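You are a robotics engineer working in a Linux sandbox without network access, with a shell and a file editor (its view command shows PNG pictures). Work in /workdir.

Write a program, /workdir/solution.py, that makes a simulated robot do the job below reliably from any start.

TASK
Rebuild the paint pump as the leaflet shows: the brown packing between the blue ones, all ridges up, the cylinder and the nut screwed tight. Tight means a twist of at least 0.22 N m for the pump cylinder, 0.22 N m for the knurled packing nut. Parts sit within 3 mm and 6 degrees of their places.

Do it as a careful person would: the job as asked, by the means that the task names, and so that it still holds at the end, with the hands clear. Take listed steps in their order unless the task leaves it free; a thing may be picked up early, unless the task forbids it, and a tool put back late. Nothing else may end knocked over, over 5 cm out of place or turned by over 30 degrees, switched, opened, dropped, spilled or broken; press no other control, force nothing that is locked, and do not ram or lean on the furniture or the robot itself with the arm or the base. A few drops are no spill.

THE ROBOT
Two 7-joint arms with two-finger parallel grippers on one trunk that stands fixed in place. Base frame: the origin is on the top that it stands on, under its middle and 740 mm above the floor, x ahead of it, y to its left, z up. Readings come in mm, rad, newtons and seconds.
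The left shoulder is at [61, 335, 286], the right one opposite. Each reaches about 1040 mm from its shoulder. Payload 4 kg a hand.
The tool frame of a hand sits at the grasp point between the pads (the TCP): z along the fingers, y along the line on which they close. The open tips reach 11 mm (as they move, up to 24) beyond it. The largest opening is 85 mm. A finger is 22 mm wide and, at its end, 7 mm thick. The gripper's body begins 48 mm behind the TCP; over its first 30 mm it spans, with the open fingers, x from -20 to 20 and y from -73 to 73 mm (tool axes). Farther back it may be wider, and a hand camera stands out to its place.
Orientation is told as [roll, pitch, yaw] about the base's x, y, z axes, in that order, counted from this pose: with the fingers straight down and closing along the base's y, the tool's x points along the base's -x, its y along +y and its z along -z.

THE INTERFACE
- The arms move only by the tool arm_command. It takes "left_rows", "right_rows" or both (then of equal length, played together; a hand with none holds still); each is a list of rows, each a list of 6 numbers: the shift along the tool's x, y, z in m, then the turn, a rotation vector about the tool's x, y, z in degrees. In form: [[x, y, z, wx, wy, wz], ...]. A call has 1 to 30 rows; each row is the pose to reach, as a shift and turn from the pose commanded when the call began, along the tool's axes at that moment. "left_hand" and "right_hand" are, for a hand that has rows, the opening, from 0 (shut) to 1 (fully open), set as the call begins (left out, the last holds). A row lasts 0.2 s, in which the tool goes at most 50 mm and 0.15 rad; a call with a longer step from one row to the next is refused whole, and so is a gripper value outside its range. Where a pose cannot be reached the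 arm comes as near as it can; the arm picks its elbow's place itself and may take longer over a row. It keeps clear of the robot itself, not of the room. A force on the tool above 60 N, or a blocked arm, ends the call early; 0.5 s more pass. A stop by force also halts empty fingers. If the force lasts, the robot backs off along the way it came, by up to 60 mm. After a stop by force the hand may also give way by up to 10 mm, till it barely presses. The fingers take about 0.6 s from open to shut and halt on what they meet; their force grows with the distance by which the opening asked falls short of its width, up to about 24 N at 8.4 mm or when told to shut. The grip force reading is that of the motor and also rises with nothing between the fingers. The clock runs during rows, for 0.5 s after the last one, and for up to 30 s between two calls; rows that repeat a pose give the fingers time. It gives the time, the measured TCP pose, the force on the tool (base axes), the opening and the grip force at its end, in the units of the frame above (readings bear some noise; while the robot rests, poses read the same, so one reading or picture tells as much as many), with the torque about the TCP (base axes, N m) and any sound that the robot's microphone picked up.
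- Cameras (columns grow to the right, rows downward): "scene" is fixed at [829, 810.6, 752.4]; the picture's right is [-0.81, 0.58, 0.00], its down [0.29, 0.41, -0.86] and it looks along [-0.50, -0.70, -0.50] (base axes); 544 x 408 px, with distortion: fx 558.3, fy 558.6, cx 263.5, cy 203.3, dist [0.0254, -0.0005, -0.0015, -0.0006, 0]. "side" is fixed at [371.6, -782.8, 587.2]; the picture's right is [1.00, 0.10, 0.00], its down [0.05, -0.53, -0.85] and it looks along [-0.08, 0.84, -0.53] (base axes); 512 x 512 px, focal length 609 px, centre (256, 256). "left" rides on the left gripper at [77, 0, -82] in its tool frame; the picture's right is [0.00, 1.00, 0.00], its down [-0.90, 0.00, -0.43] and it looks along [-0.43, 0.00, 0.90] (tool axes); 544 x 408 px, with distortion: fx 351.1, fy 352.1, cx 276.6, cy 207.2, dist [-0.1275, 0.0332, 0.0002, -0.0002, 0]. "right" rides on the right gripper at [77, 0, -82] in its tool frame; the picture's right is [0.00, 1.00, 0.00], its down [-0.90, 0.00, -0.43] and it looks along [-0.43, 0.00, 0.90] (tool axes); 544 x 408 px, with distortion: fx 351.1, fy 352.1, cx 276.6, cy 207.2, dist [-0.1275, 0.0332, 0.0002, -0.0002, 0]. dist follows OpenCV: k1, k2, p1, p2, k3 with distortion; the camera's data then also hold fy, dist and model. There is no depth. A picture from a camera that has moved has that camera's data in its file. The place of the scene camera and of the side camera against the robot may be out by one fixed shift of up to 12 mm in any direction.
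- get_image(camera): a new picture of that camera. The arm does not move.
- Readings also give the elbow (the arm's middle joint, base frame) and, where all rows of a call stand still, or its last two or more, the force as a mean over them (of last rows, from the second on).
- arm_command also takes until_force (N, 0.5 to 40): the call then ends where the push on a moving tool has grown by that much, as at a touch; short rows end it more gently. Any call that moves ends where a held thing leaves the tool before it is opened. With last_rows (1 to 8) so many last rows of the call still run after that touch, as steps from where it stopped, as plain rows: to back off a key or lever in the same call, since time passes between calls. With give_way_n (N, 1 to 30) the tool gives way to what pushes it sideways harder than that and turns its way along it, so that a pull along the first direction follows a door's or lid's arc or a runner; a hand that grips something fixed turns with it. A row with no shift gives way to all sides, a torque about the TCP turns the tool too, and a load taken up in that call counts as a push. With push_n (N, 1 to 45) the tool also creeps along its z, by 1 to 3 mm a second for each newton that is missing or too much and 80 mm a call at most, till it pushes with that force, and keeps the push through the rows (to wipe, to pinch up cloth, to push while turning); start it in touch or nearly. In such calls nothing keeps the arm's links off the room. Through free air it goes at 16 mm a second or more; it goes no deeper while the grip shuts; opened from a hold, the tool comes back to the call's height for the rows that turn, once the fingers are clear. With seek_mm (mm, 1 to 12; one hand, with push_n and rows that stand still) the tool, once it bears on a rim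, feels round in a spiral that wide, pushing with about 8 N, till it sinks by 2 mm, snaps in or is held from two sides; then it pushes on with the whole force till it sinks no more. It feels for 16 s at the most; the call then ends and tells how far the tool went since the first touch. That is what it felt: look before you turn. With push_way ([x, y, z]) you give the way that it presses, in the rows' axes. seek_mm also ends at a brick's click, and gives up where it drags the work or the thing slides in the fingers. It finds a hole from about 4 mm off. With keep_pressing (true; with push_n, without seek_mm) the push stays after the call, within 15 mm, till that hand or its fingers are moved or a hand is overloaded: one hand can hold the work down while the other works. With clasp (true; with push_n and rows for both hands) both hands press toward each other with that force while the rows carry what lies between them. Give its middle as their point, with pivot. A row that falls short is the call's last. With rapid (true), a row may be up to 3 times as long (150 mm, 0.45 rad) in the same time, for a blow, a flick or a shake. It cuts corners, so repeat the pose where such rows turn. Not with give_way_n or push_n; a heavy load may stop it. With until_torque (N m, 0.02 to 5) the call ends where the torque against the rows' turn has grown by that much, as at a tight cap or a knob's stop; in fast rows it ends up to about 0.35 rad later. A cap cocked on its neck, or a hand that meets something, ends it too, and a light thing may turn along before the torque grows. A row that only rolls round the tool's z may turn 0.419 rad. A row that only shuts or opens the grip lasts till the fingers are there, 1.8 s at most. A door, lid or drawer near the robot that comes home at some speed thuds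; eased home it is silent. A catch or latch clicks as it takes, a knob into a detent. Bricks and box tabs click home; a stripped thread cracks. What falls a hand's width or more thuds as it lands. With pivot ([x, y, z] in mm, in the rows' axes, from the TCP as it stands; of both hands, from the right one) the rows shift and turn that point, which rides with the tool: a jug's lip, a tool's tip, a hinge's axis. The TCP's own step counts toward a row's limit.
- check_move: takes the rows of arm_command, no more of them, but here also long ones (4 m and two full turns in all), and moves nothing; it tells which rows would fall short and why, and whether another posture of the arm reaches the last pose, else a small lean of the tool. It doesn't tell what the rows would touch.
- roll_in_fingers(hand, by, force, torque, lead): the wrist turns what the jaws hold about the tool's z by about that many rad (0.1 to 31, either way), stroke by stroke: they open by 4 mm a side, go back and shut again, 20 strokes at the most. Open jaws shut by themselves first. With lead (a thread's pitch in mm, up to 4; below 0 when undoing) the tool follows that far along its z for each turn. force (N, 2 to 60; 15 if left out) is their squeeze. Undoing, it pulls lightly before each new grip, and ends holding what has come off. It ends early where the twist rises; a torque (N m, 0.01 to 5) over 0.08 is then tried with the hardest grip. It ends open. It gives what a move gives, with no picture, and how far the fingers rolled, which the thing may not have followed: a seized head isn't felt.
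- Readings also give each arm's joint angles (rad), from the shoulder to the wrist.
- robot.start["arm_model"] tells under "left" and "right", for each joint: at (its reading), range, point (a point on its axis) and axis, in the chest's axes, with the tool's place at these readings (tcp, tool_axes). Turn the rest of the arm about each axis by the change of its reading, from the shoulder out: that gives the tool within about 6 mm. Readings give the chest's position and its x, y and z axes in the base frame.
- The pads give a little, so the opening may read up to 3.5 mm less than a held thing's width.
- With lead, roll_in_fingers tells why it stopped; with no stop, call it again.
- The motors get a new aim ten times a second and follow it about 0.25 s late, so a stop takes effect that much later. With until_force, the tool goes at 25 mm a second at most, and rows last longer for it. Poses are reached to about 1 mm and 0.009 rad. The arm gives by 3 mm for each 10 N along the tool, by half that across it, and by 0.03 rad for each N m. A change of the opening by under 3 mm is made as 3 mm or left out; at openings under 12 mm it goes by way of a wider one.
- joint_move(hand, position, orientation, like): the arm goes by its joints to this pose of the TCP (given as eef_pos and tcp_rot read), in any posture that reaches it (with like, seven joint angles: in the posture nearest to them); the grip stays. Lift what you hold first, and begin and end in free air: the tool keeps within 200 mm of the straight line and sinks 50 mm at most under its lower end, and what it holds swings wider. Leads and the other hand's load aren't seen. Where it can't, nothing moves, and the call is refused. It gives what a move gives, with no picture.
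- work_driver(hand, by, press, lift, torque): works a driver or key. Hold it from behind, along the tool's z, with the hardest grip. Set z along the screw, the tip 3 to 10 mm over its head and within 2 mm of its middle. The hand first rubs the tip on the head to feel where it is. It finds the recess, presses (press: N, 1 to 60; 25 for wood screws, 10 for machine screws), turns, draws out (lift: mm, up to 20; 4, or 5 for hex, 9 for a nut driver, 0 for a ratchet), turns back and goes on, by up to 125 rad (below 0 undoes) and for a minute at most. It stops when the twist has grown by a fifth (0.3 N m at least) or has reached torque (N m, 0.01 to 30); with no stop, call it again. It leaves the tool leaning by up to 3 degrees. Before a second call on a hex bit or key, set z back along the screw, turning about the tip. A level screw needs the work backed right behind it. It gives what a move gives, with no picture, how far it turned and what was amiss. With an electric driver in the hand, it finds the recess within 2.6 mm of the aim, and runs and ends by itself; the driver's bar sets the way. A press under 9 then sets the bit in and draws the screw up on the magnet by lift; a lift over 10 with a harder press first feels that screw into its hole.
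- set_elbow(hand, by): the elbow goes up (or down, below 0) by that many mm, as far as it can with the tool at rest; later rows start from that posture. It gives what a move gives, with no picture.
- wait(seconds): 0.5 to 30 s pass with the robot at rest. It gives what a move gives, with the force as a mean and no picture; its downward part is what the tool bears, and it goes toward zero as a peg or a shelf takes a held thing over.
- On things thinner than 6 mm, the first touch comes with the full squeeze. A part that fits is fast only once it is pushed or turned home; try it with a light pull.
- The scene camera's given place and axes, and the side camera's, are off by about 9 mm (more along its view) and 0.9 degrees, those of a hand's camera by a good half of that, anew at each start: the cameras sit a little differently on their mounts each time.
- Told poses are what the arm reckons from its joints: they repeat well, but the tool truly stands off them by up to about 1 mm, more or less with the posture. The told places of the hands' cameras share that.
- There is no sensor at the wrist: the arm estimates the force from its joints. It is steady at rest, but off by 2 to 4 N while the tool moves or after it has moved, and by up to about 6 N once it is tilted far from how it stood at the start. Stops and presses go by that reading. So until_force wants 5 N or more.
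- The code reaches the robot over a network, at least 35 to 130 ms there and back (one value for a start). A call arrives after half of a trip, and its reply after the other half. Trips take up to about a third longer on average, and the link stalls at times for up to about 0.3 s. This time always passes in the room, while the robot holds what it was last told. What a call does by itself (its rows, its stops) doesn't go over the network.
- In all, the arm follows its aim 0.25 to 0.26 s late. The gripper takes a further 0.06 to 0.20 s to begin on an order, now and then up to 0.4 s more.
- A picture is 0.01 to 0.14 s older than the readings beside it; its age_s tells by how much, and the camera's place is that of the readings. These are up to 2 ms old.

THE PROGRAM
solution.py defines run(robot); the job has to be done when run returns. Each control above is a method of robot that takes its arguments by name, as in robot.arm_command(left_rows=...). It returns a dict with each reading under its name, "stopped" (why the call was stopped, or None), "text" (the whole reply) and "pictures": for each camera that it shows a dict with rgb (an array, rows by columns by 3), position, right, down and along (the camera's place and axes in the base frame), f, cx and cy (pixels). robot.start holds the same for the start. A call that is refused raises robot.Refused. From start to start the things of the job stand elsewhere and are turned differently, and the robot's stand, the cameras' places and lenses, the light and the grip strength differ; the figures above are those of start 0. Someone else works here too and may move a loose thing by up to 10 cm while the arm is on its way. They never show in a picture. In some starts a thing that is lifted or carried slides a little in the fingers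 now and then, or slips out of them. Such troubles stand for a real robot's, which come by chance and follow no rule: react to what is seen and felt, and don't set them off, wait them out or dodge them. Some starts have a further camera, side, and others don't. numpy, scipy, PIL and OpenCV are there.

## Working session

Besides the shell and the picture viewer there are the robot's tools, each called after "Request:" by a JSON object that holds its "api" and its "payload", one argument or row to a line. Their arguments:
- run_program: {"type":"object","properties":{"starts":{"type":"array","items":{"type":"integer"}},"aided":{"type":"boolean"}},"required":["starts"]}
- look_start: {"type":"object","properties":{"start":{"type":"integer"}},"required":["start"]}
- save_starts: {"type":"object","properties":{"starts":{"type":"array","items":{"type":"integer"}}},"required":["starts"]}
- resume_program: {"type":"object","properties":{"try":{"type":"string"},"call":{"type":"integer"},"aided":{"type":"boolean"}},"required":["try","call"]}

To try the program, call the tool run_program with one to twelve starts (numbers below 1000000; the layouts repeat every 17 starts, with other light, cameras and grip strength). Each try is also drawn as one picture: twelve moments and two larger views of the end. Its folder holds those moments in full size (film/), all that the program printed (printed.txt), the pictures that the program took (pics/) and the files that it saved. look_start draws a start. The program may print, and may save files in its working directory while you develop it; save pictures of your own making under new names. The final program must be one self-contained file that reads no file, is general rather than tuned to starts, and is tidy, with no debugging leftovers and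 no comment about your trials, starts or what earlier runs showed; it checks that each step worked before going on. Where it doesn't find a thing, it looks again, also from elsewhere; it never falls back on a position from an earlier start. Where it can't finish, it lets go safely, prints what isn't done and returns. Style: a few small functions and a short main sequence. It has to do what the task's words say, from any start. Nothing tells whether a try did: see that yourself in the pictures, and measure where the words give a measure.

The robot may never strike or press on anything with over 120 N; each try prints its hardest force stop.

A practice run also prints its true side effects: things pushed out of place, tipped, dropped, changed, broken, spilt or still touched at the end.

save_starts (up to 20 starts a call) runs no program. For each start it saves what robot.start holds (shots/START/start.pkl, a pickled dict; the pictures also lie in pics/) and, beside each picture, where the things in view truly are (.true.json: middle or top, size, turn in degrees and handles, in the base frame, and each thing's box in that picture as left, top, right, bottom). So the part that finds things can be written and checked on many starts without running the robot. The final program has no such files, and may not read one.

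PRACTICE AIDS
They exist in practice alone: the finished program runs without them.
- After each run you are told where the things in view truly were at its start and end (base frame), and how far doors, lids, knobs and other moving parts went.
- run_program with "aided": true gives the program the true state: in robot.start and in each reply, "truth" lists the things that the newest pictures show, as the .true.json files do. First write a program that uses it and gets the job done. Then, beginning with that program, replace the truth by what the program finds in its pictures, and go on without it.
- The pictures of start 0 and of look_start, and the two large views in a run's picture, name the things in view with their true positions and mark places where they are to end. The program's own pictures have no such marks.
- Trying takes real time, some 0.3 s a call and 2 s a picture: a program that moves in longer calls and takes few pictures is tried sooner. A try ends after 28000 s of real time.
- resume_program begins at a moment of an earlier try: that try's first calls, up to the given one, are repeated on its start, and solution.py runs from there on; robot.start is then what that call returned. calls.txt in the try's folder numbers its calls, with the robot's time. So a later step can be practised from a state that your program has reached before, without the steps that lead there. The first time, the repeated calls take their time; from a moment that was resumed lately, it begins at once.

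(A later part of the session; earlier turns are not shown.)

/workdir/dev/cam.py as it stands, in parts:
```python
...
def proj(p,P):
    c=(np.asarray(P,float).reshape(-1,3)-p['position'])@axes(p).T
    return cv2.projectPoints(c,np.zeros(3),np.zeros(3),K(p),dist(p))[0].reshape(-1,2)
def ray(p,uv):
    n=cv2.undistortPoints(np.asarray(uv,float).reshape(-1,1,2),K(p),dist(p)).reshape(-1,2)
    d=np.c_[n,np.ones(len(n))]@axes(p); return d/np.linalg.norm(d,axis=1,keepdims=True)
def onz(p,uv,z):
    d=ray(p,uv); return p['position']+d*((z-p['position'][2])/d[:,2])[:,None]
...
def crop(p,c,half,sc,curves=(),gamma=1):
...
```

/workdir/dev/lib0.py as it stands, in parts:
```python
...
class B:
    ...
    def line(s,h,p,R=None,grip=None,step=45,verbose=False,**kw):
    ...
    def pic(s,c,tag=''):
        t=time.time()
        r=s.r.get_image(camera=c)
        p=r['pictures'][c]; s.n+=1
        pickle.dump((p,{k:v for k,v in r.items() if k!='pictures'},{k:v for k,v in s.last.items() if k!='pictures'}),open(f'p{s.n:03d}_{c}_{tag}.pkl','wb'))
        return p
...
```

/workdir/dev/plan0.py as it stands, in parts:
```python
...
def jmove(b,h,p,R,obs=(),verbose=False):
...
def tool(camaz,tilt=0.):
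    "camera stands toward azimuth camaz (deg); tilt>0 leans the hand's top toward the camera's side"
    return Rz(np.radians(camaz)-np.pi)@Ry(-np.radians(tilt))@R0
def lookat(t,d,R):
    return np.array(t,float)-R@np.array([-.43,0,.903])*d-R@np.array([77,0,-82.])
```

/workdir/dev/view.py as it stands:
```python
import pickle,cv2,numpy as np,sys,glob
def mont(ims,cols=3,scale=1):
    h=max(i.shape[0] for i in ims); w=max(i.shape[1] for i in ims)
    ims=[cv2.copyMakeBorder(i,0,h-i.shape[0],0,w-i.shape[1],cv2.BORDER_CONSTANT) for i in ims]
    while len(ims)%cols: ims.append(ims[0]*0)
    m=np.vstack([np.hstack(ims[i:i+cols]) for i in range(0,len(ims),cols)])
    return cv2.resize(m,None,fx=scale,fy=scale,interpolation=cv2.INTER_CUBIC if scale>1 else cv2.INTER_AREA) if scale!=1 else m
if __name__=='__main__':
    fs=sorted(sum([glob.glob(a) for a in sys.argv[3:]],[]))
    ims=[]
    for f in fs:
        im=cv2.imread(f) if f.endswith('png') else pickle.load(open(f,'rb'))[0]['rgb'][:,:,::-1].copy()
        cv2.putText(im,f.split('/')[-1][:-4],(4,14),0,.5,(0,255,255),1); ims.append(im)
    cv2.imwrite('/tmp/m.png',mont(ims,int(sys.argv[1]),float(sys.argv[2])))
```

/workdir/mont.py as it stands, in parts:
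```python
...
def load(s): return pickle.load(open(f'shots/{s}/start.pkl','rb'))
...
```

View /workdir/runs/005_start4/film.png

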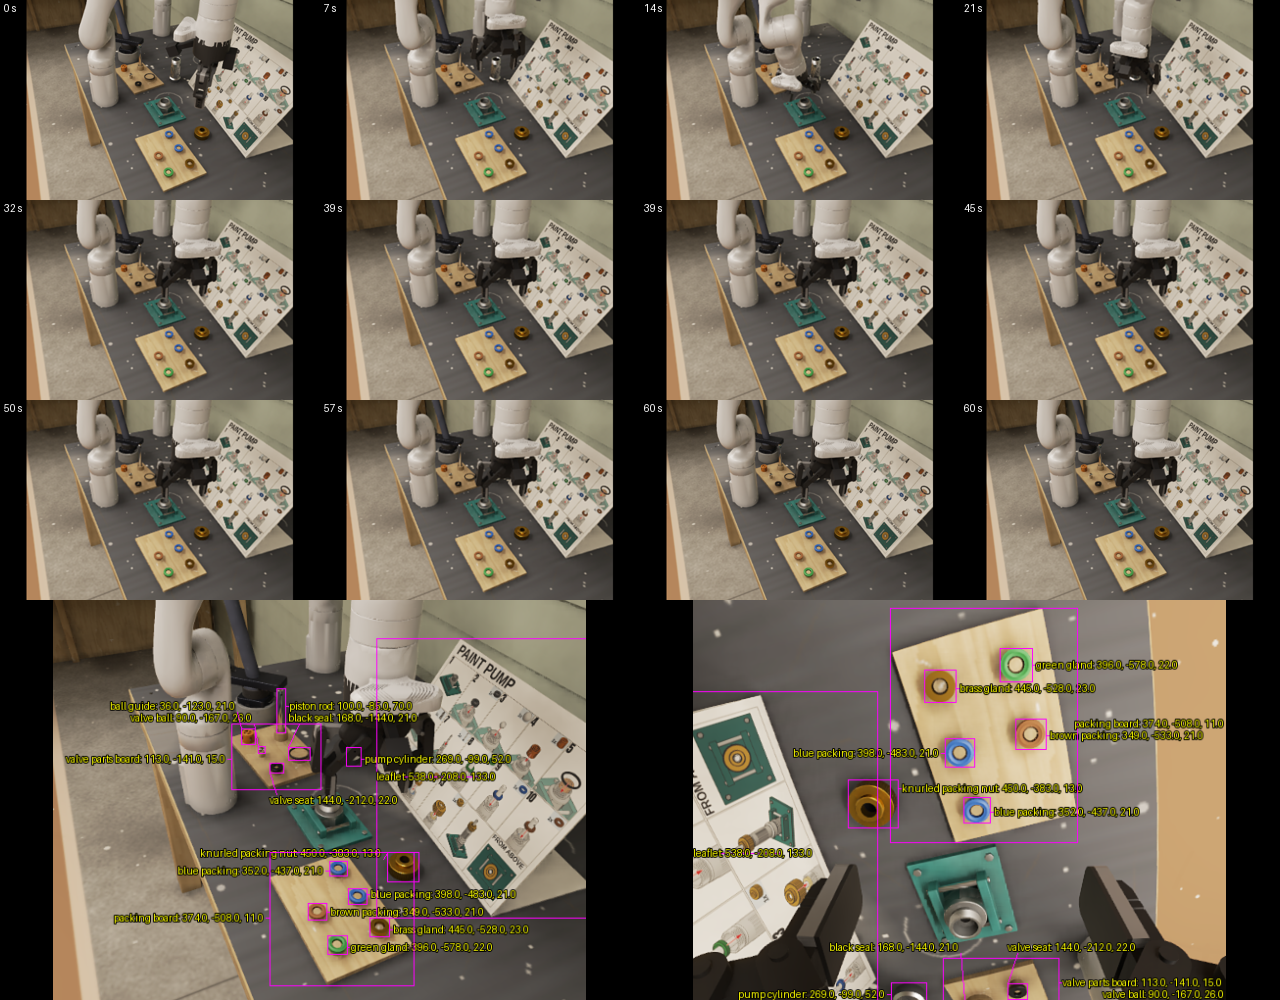

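View /tmp/m.png

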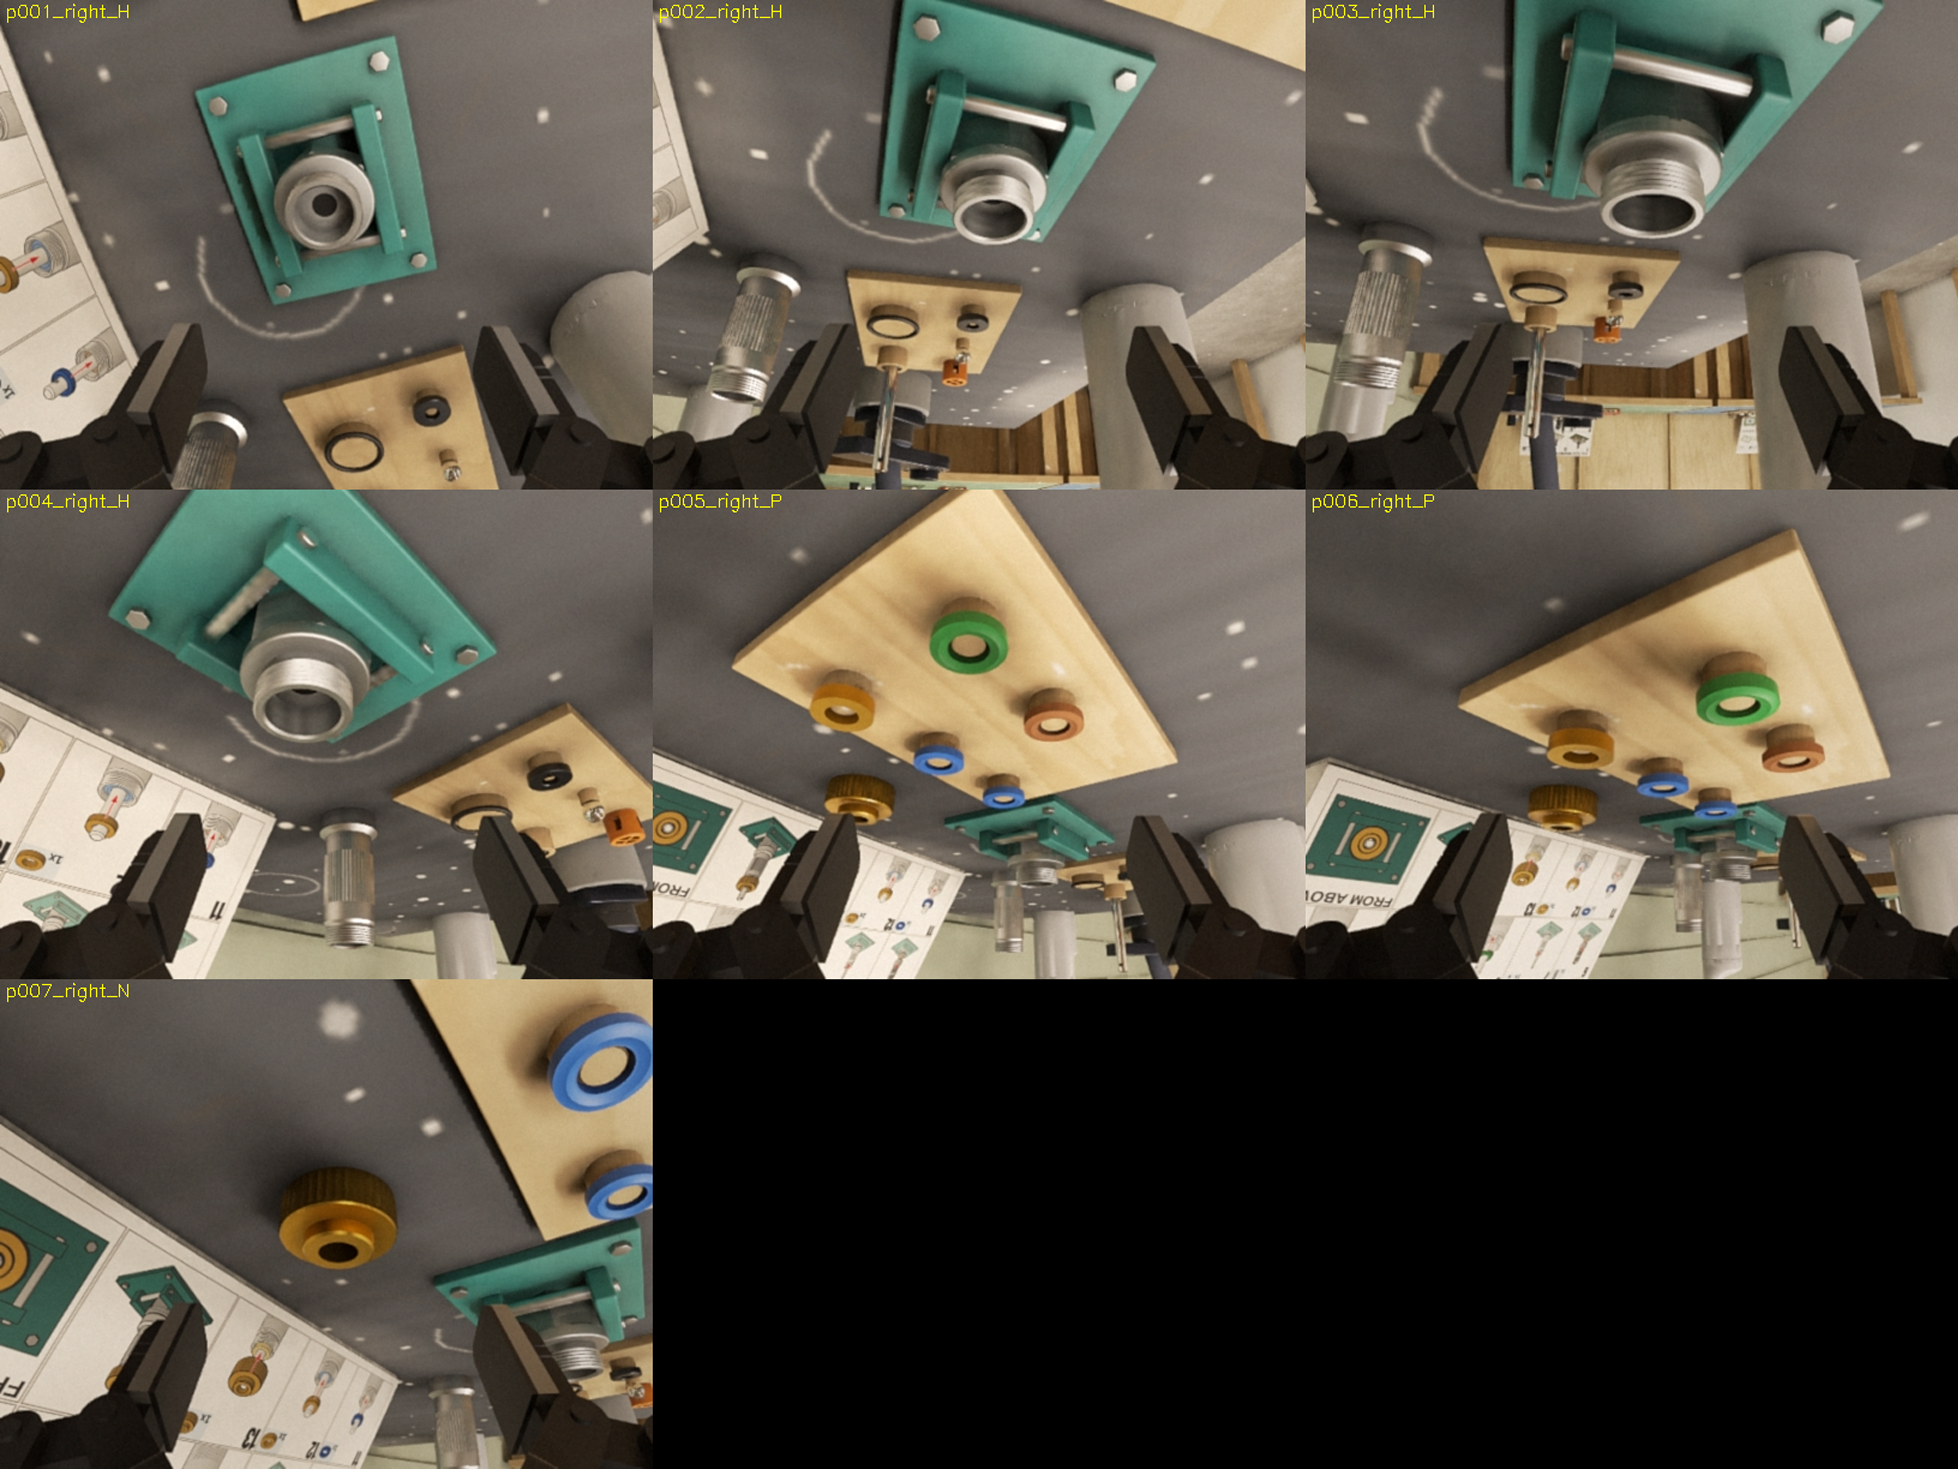

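```bash
cd /workdir; cat dev/lib0.py dev/kin.py dev/plan0.py > solution.py; cat >> solution.py <<'E'
def run(robot):
    b=B(robot)
    h='right'
    b.line(h,[380,-450,300])
    jmove(b,h,np.array([350,-450,300.]),tool(-100))
    # leaflet
    n=np.array([-.766*.81,-.643*.81,.587]); c=np.array([538,-208,133.]); e=np.array([.643,-.766,0])
    for k in (-1,0,1):
        R=tool(-140,20); b.line(h,lookat(c+e*k*110,260,R),R); b.pic(h,'leaf')
    R=tool(-140,20); b.line(h,[380,-450,350],R)
    R=tool(-110,60); b.line(h,[450,-430,420],R); b.pic(h,'room')
    R=tool(-100,75); b.line(h,[450,-400,480],R); b.pic(h,'room')
    R=tool(-130,75); b.line(h,[500,-430,480],R); b.pic(h,'room')
    R=tool(-160,75); b.line(h,[500,-500,480],R); b.pic(h,'room')
    R=tool(-110,75); b.line(h,[400,-500,600],R); b.pic(h,'room')
E
```

```text
(no output)
```

Request:
{"api": "run_program", "payload": {
  "starts": [4]
}}

```text
start 4: the program ran to its end; ended at 23 s after 19 calls; force stops 0; side effects: none; picture: runs/006_start4/film.png
truly, at the start (base frame, mm): valve seat middle [144.0, -212.0, 22.0], turned -40.0 degrees; valve ball middle [90.0, -167.0, 26.0], turned -40.0 degrees; ball guide middle [36.0, -123.0, 21.0], turned -40.0 degrees; black seal middle [168.0, -144.0, 21.0], turned -40.0 degrees; piston rod middle [100.0, -85.0, 70.0], turned -40.0 degrees; green gland middle [396.0, -578.0, 22.0], turned -44.0 degrees; blue packing middle [352.0, -437.0, 21.0], turned -44.0 degrees; brown packing middle [349.0, -533.0, 21.0], turned -44.0 degrees; blue packing middle [398.0, -483.0, 21.0], turned -44.0 degrees; brass gland middle [445.0, -528.0, 23.0], turned -44.0 degrees; pump cylinder middle [269.0, -99.0, 52.0], turned -52.0 degrees; knurled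 packing nut middle [450.0, -383.0, 13.0], turned -76.0 degrees; packing board middle [374.0, -508.0, 11.0], turned -44.0 degrees; leaflet middle [538.0, -208.0, 133.0], turned -50.0 degrees
truly, at the end (base frame, mm): valve seat middle [144.0, -212.0, 22.0], turned -40.0 degrees; valve ball middle [90.0, -167.0, 26.0], turned -40.0 degrees; ball guide middle [36.0, -123.0, 21.0], turned -40.0 degrees; black seal middle [168.0, -144.0, 21.0], turned -40.0 degrees; piston rod middle [100.0, -85.0, 70.0], turned -40.0 degrees; green gland middle [396.0, -578.0, 22.0], turned -44.0 degrees; blue packing middle [352.0, -437.0, 21.0], turned -44.0 degrees; brown packing middle [349.0, -533.0, 21.0], turned -44.0 degrees; blue packing middle [398.0, -483.0, 21.0], turned -44.0 degrees; brass gland middle [445.0, -528.0, 23.0], turned -44.0 degrees; pump cylinder middle [269.0, -99.0, 52.0], turned -52.0 degrees; knurled packing nut middle [450.0, -383.0, 13.0], turned -76.0 degrees
line right [ 380 -450  300] -> [379.0, -449.9, 300.4] [-0.002, -0.003, 0.0] None [0.291, 0.099, 0.728, 1.799, -0.07, 1.265, -2.686] [0.1, -2.7, -0.4] 85.3
jmove right [ 350. -450.  300.] clr 29 path 29 [-0.39  0.04  0.    1.85 -0.    1.26 -1.35] -> [-0.129, 0.03, 0.276, 1.855, -0.005, 1.26, -1.342] [ 0.1 -0.4 -0.1] None 5.7
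line right [ 402.2 -178.3  264.7] -> [401.4, -178.6, 265.4] [-0.002, -0.351, 0.707] None [0.195, -0.003, -0.106, 2.073, -0.197, 0.756, -2.615] [-0.7, -0.2, 0.8] 85.3
line right [ 472.9 -262.6  264.7] -> [471.8, -261.4, 264.1] [0.0, -0.351, 0.698] None [0.024, 0.126, 0.031, 1.937, -0.311, 0.831, -2.257] [-0.7, 0.9, 0.8] 85.3
line right [ 543.7 -346.9  264.7] -> [544.0, -347.6, 265.1] [0.002, -0.351, 0.698] None [-0.14, 0.304, 0.099, 1.7, -0.38, 0.96, -2.019] [-0.2, -0.1, 0.7] 85.3
line right [ 380 -450  350] -> [378.9, -448.8, 349.9] [-0.004, -0.353, 0.689] None [-0.394, -0.024, 0.272, 1.806, -0.351, 1.295, -1.7] [-0.8, -1.3, 0.7] 85.3
line right [ 450 -430  420] -> [450.5, -429.2, 420.2] [0.009, -1.037, 1.217] None [-0.656, 0.4, 0.307, 1.496, -0.949, 1.909, -0.958] [0.5, -0.2, 0.7] 85.3
line right [ 450 -400  480] -> [450.3, -400.6, 480.5] [0.012, -1.309, 1.389] None [-0.866, 0.496, -0.068, 1.386, -1.045, 2.049, -1.058] [0.4, -1.6, 1.0] 85.3
line right [ 500 -430  480] -> [500.0, -430.2, 479.6] [-0.011, -1.316, 0.882] None [-0.969, 0.305, -0.052, 1.693, -1.234, 1.653, -1.101] [0.5, 0.2, 0.7] 85.3
line right [ 500 -500  480] -> [499.1, -500.6, 479.3] [0.033, -1.309, 0.316] None [-1.014, 0.086, 0.038, 1.967, -1.414, 1.306, -1.141] [0.9, -0.4, 1.8] 85.3
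line right [ 400 -500  600] -> [401.1, -499.7, 600.3] [-0.018, -1.3, 1.238] None [-1.447, 0.583, -0.775, 0.99, -0.934, 2.053, -1.573] [0.9, -0.2, 1.8] 85.3
```

```bash
cd /workdir; python3 dev/view.py 3 1.2 'runs/006_start4/p0*.pkl'
```

```text
(no output)
```

View /tmp/m.png

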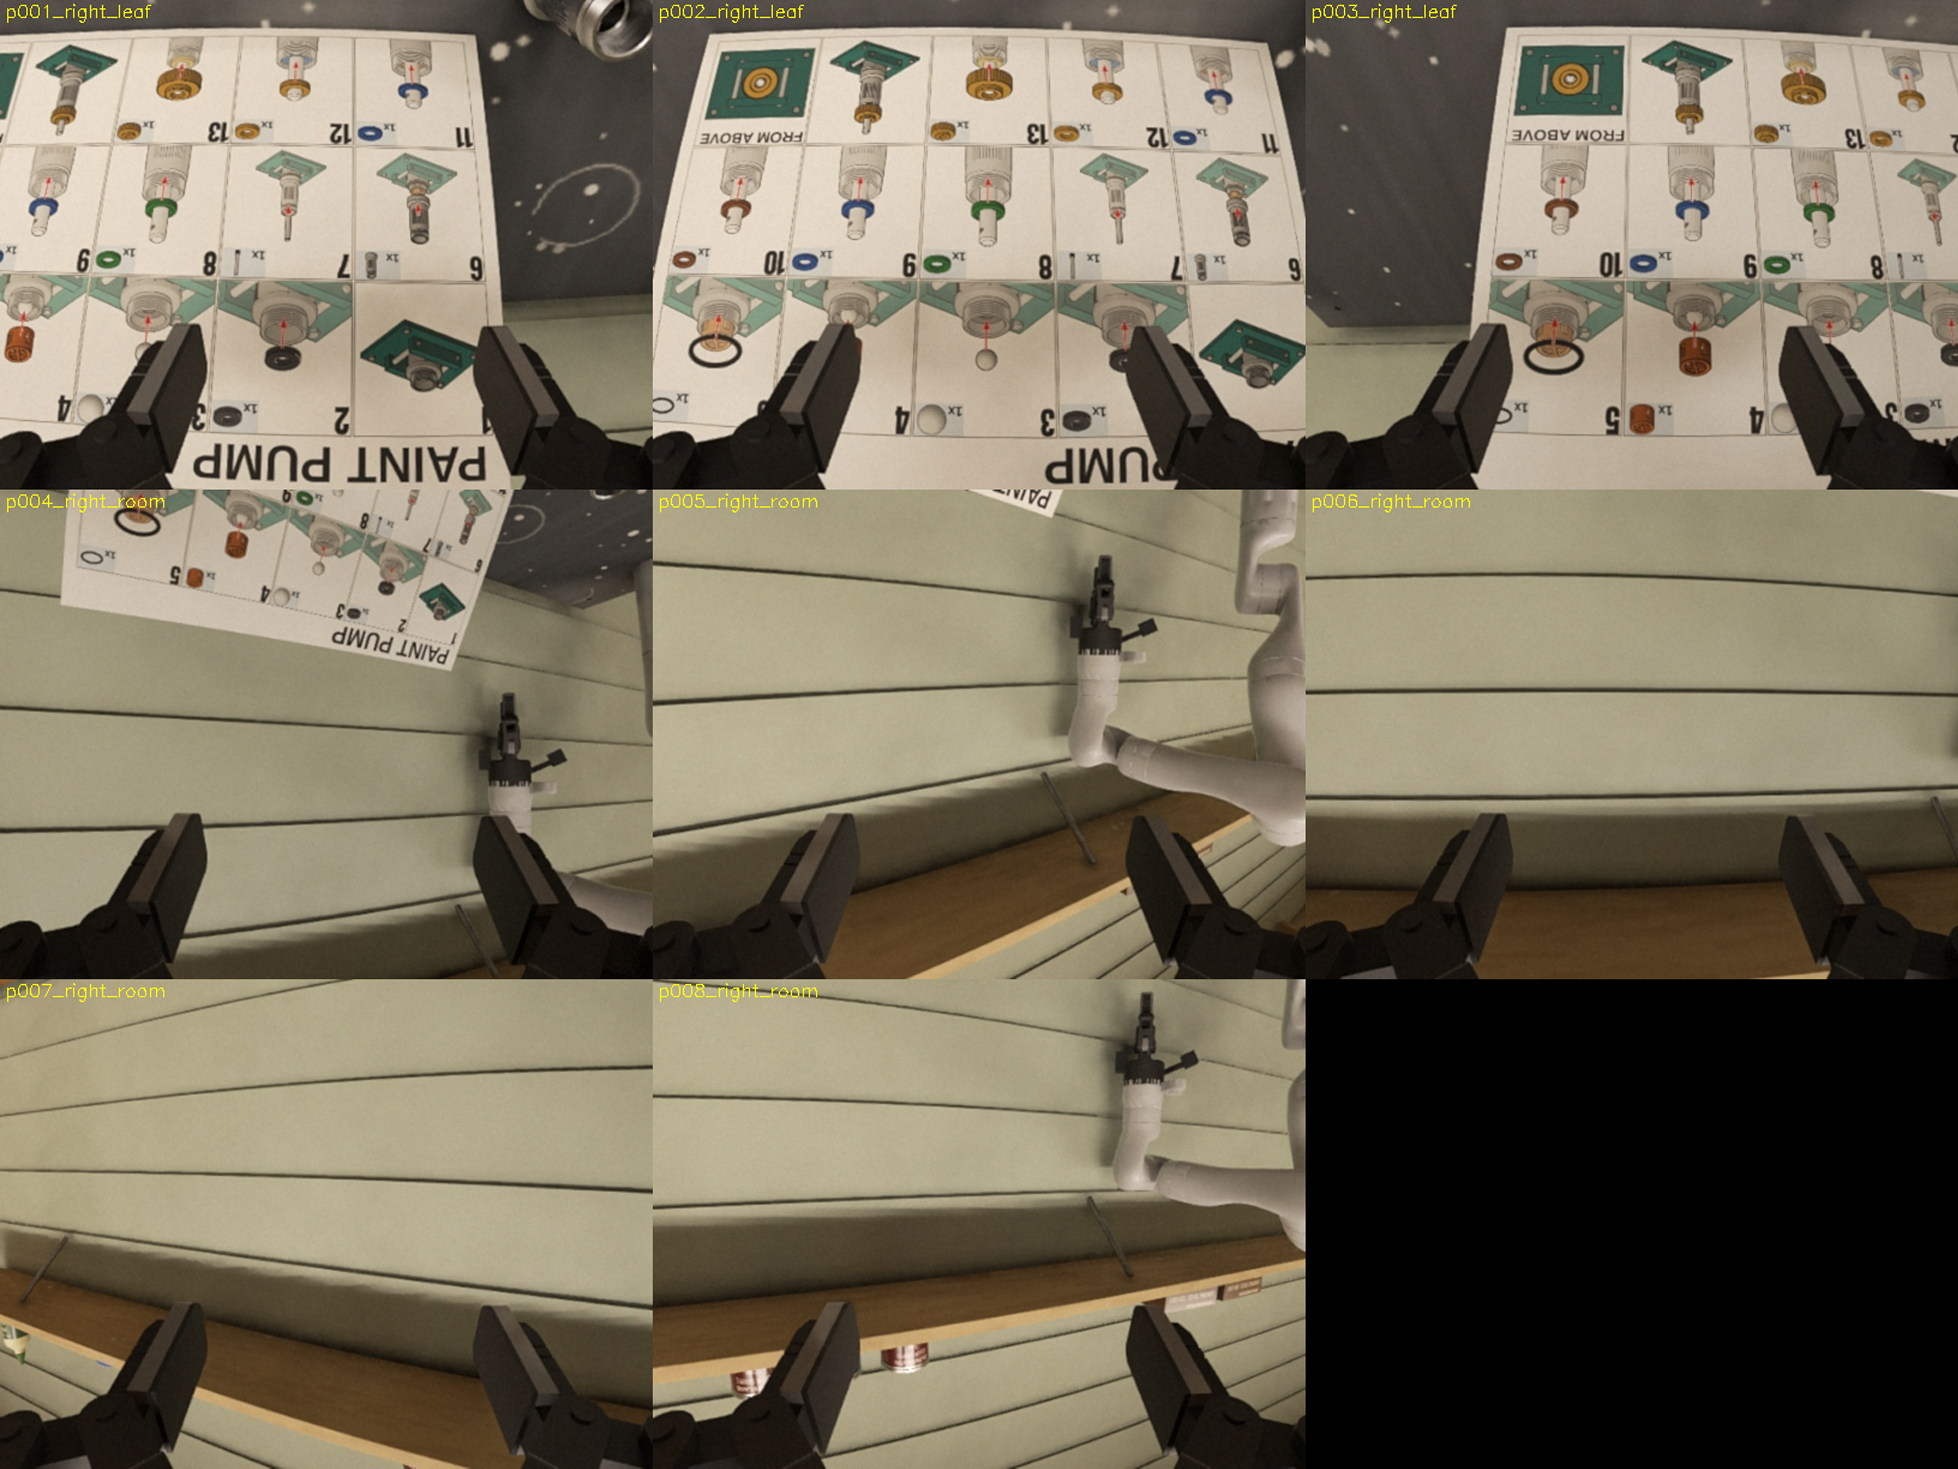

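```bash
cd /workdir; python3 - <<'E'
import sys,glob; sys.path.insert(0,'dev')
from cam import *
np.set_printoptions(precision=1,suppress=True,linewidth=200)
P={int(f.split('/p')[1][:3]):pickle.load(open(f,'rb'))[0] for f in glob.glob('runs/006_start4/p0*.pkl')}
def m(i,x,y): return ((x-((i-1)%3)*652.8)/1.2,(y-((i-1)//3)*489.6)/1.2)
def tri(obs):
    A=np.zeros((3,3));b=np.zeros(3)
    for i,x,y in obs:
        d=ray(P[i],m(i,x,y))[0]; M=np.eye(3)-np.outer(d,d); A+=M; b+=M@P[i]['position']
    X=np.linalg.solve(A,b); print(X,[proj(P[i],X)[0]-m(i,x,y) for i,x,y in obs]); return X
a=tri([(5,1045,773),(8,1090,1198),(4,460,907),(6,1935,800)])
b=tri([(5,1093,862),(8,1130,1276)])
print('bench back edge',onz(P[1],[m(1,505,303),m(1,645,293)],0),onz(P[3],[m(3,1345,327),m(3,1470,328)],0),onz(P[4],[m(4,490,580),m(4,580,610)],0))
for z in (690,710,730):
    print(z,'shelf front',onz(P[8],[m(8,655,1370),m(8,870,1335),m(8,1120,1292),m(8,1290,1260)],z)[:,:2].ravel(),'back',onz(P[8],[m(8,655,1310),m(8,900,1287),m(8,1250,1238)],z)[:,:2].ravel())
    print(z,'shelf front',onz(P[5],[m(5,900,975),m(5,1120,882),m(5,1245,820)],z)[:,:2].ravel(),'back',onz(P[5],[m(5,860,885),m(5,1120,818)],z)[:,:2].ravel())
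    print(z,onz(P[7],[m(7,22,1300)],z))
E
python3 -c "
import cv2,pickle
p=pickle.load(open('/workdir/runs/006_start4/p002_right_leaf.pkl','rb'))[0]['rgb'][::-1,::-1,::-1]
cv2.imwrite('/tmp/m.png',cv2.resize(p,None,fx=3.4,fy=3.4,interpolation=cv2.INTER_CUBIC))"
```

```text
[452.7 254.8 633.9] [array([-1.5,  0.9]), array([-0.5,  0.2]), array([0. , 1.1]), array([ 2.9, -2.2])]
[363.6 168.  759.7] [array([-0.7,  0.3]), array([ 0.6, -0.2])]
bench back edge [[501.6 195.3   0. ]
 [367.8 326.8   0. ]] [[1101.5 -422.1    0. ]
 [ 976.2 -280.7    0. ]] [[377.5 333.4   0. ]
 [159.5 560.2   0. ]]
690 shelf front [ 659.8 -441.3  558.  -331.3  374.6 -149.2  140.1   75.6] back [ 778.2 -370.7  600.  -215.4  156.5  240.1]
690 shelf front [ 555.6 -211.   348.1  -19.5  104.1  211.6] back [656.4 -77.4 318.7 198.2]
690 [[1267.7 -846.2  690. ]]
710 shelf front [ 701.  -420.   584.9 -294.6  375.7  -87.   108.2  169.4] back [ 836.  -339.6  632.7 -162.5  126.9  357.1]
710 shelf front [ 565.  -189.2  341.7   16.8   79.1  265.5] back [673.4 -45.5 310.1 251. ]
710 [[1333.1 -870.   710. ]]
730 shelf front [ 742.2 -398.8  611.7 -258.   376.8  -24.7   76.4  263.2] back [ 893.8 -308.4  665.5 -109.6   97.4  474. ]
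730 shelf front [ 574.4 -167.5  335.3   53.1   54.2  319.4] back [690.4 -13.6 301.4 303.8]
730 [[1398.4 -893.7  730. ]]
```

View /tmp/m.png

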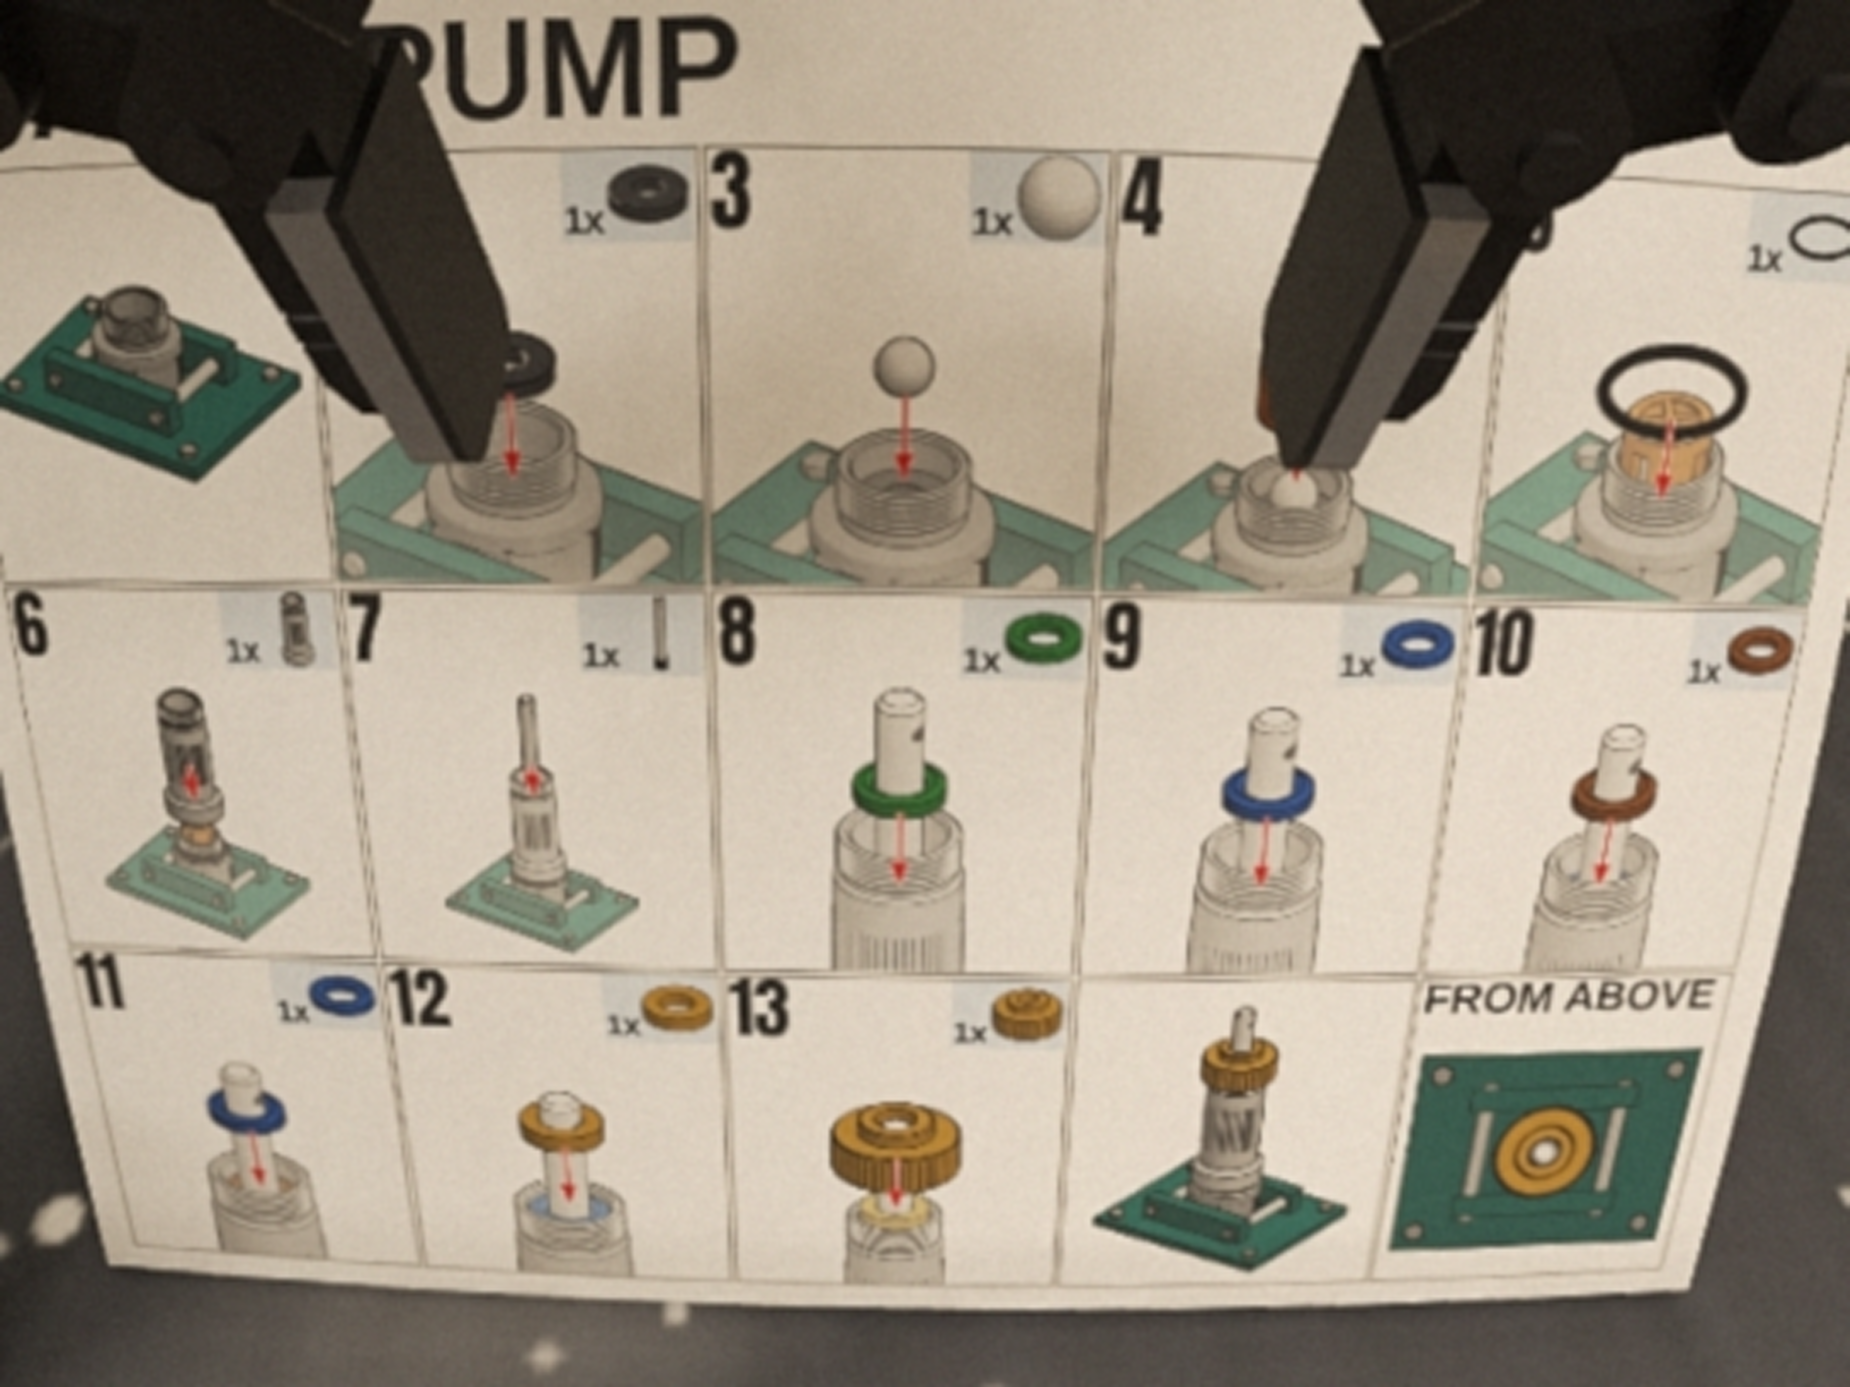

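```bash
cd /workdir; cat >> dev/cam.py <<'E'
import glob
def pics(run):
    d=glob.glob(f'/workdir/runs/{run:03d}_*')[0]
    return {int(f.split('/')[-1][1:4]):pickle.load(open(f,'rb'))[0] for f in sorted(glob.glob(d+'/p[0-9]*.pkl'))}
E
python3 - <<'E'
import sys; sys.path.insert(0,'dev')
from cam import *; from view import mont
A=pics(3);B=pics(5)
ims=[crop(A[7],(236,138),70,4),crop(B[1],(270,170),70,4),crop(B[2],(284,160),70,4),crop(B[3],(290,145),70,4),crop(B[4],(254,155),70,4),crop(B[7],(282,200),70,4),
crop(B[3],(60,260),70,4),crop(B[4],(290,325),70,4),crop(A[9],(333,130),70,4)]
cv2.imwrite('/tmp/m.png',mont(ims,3))
ims=[crop(B[5],(263,125),40,7),crop(B[5],(158,180),40,7),crop(B[5],(333,185),40,7),crop(B[6],(360,172),40,7),crop(B[7],(500,70),40,7),crop(A[4],(284,250),40,7),crop(B[3],(240,260),40,7),crop(B[4],(505,270),40,7),crop(B[3],(195,310),40,7)]
cv2.imwrite('/tmp/m1.png',mont(ims,3))
E
```

```text
(no output)
```

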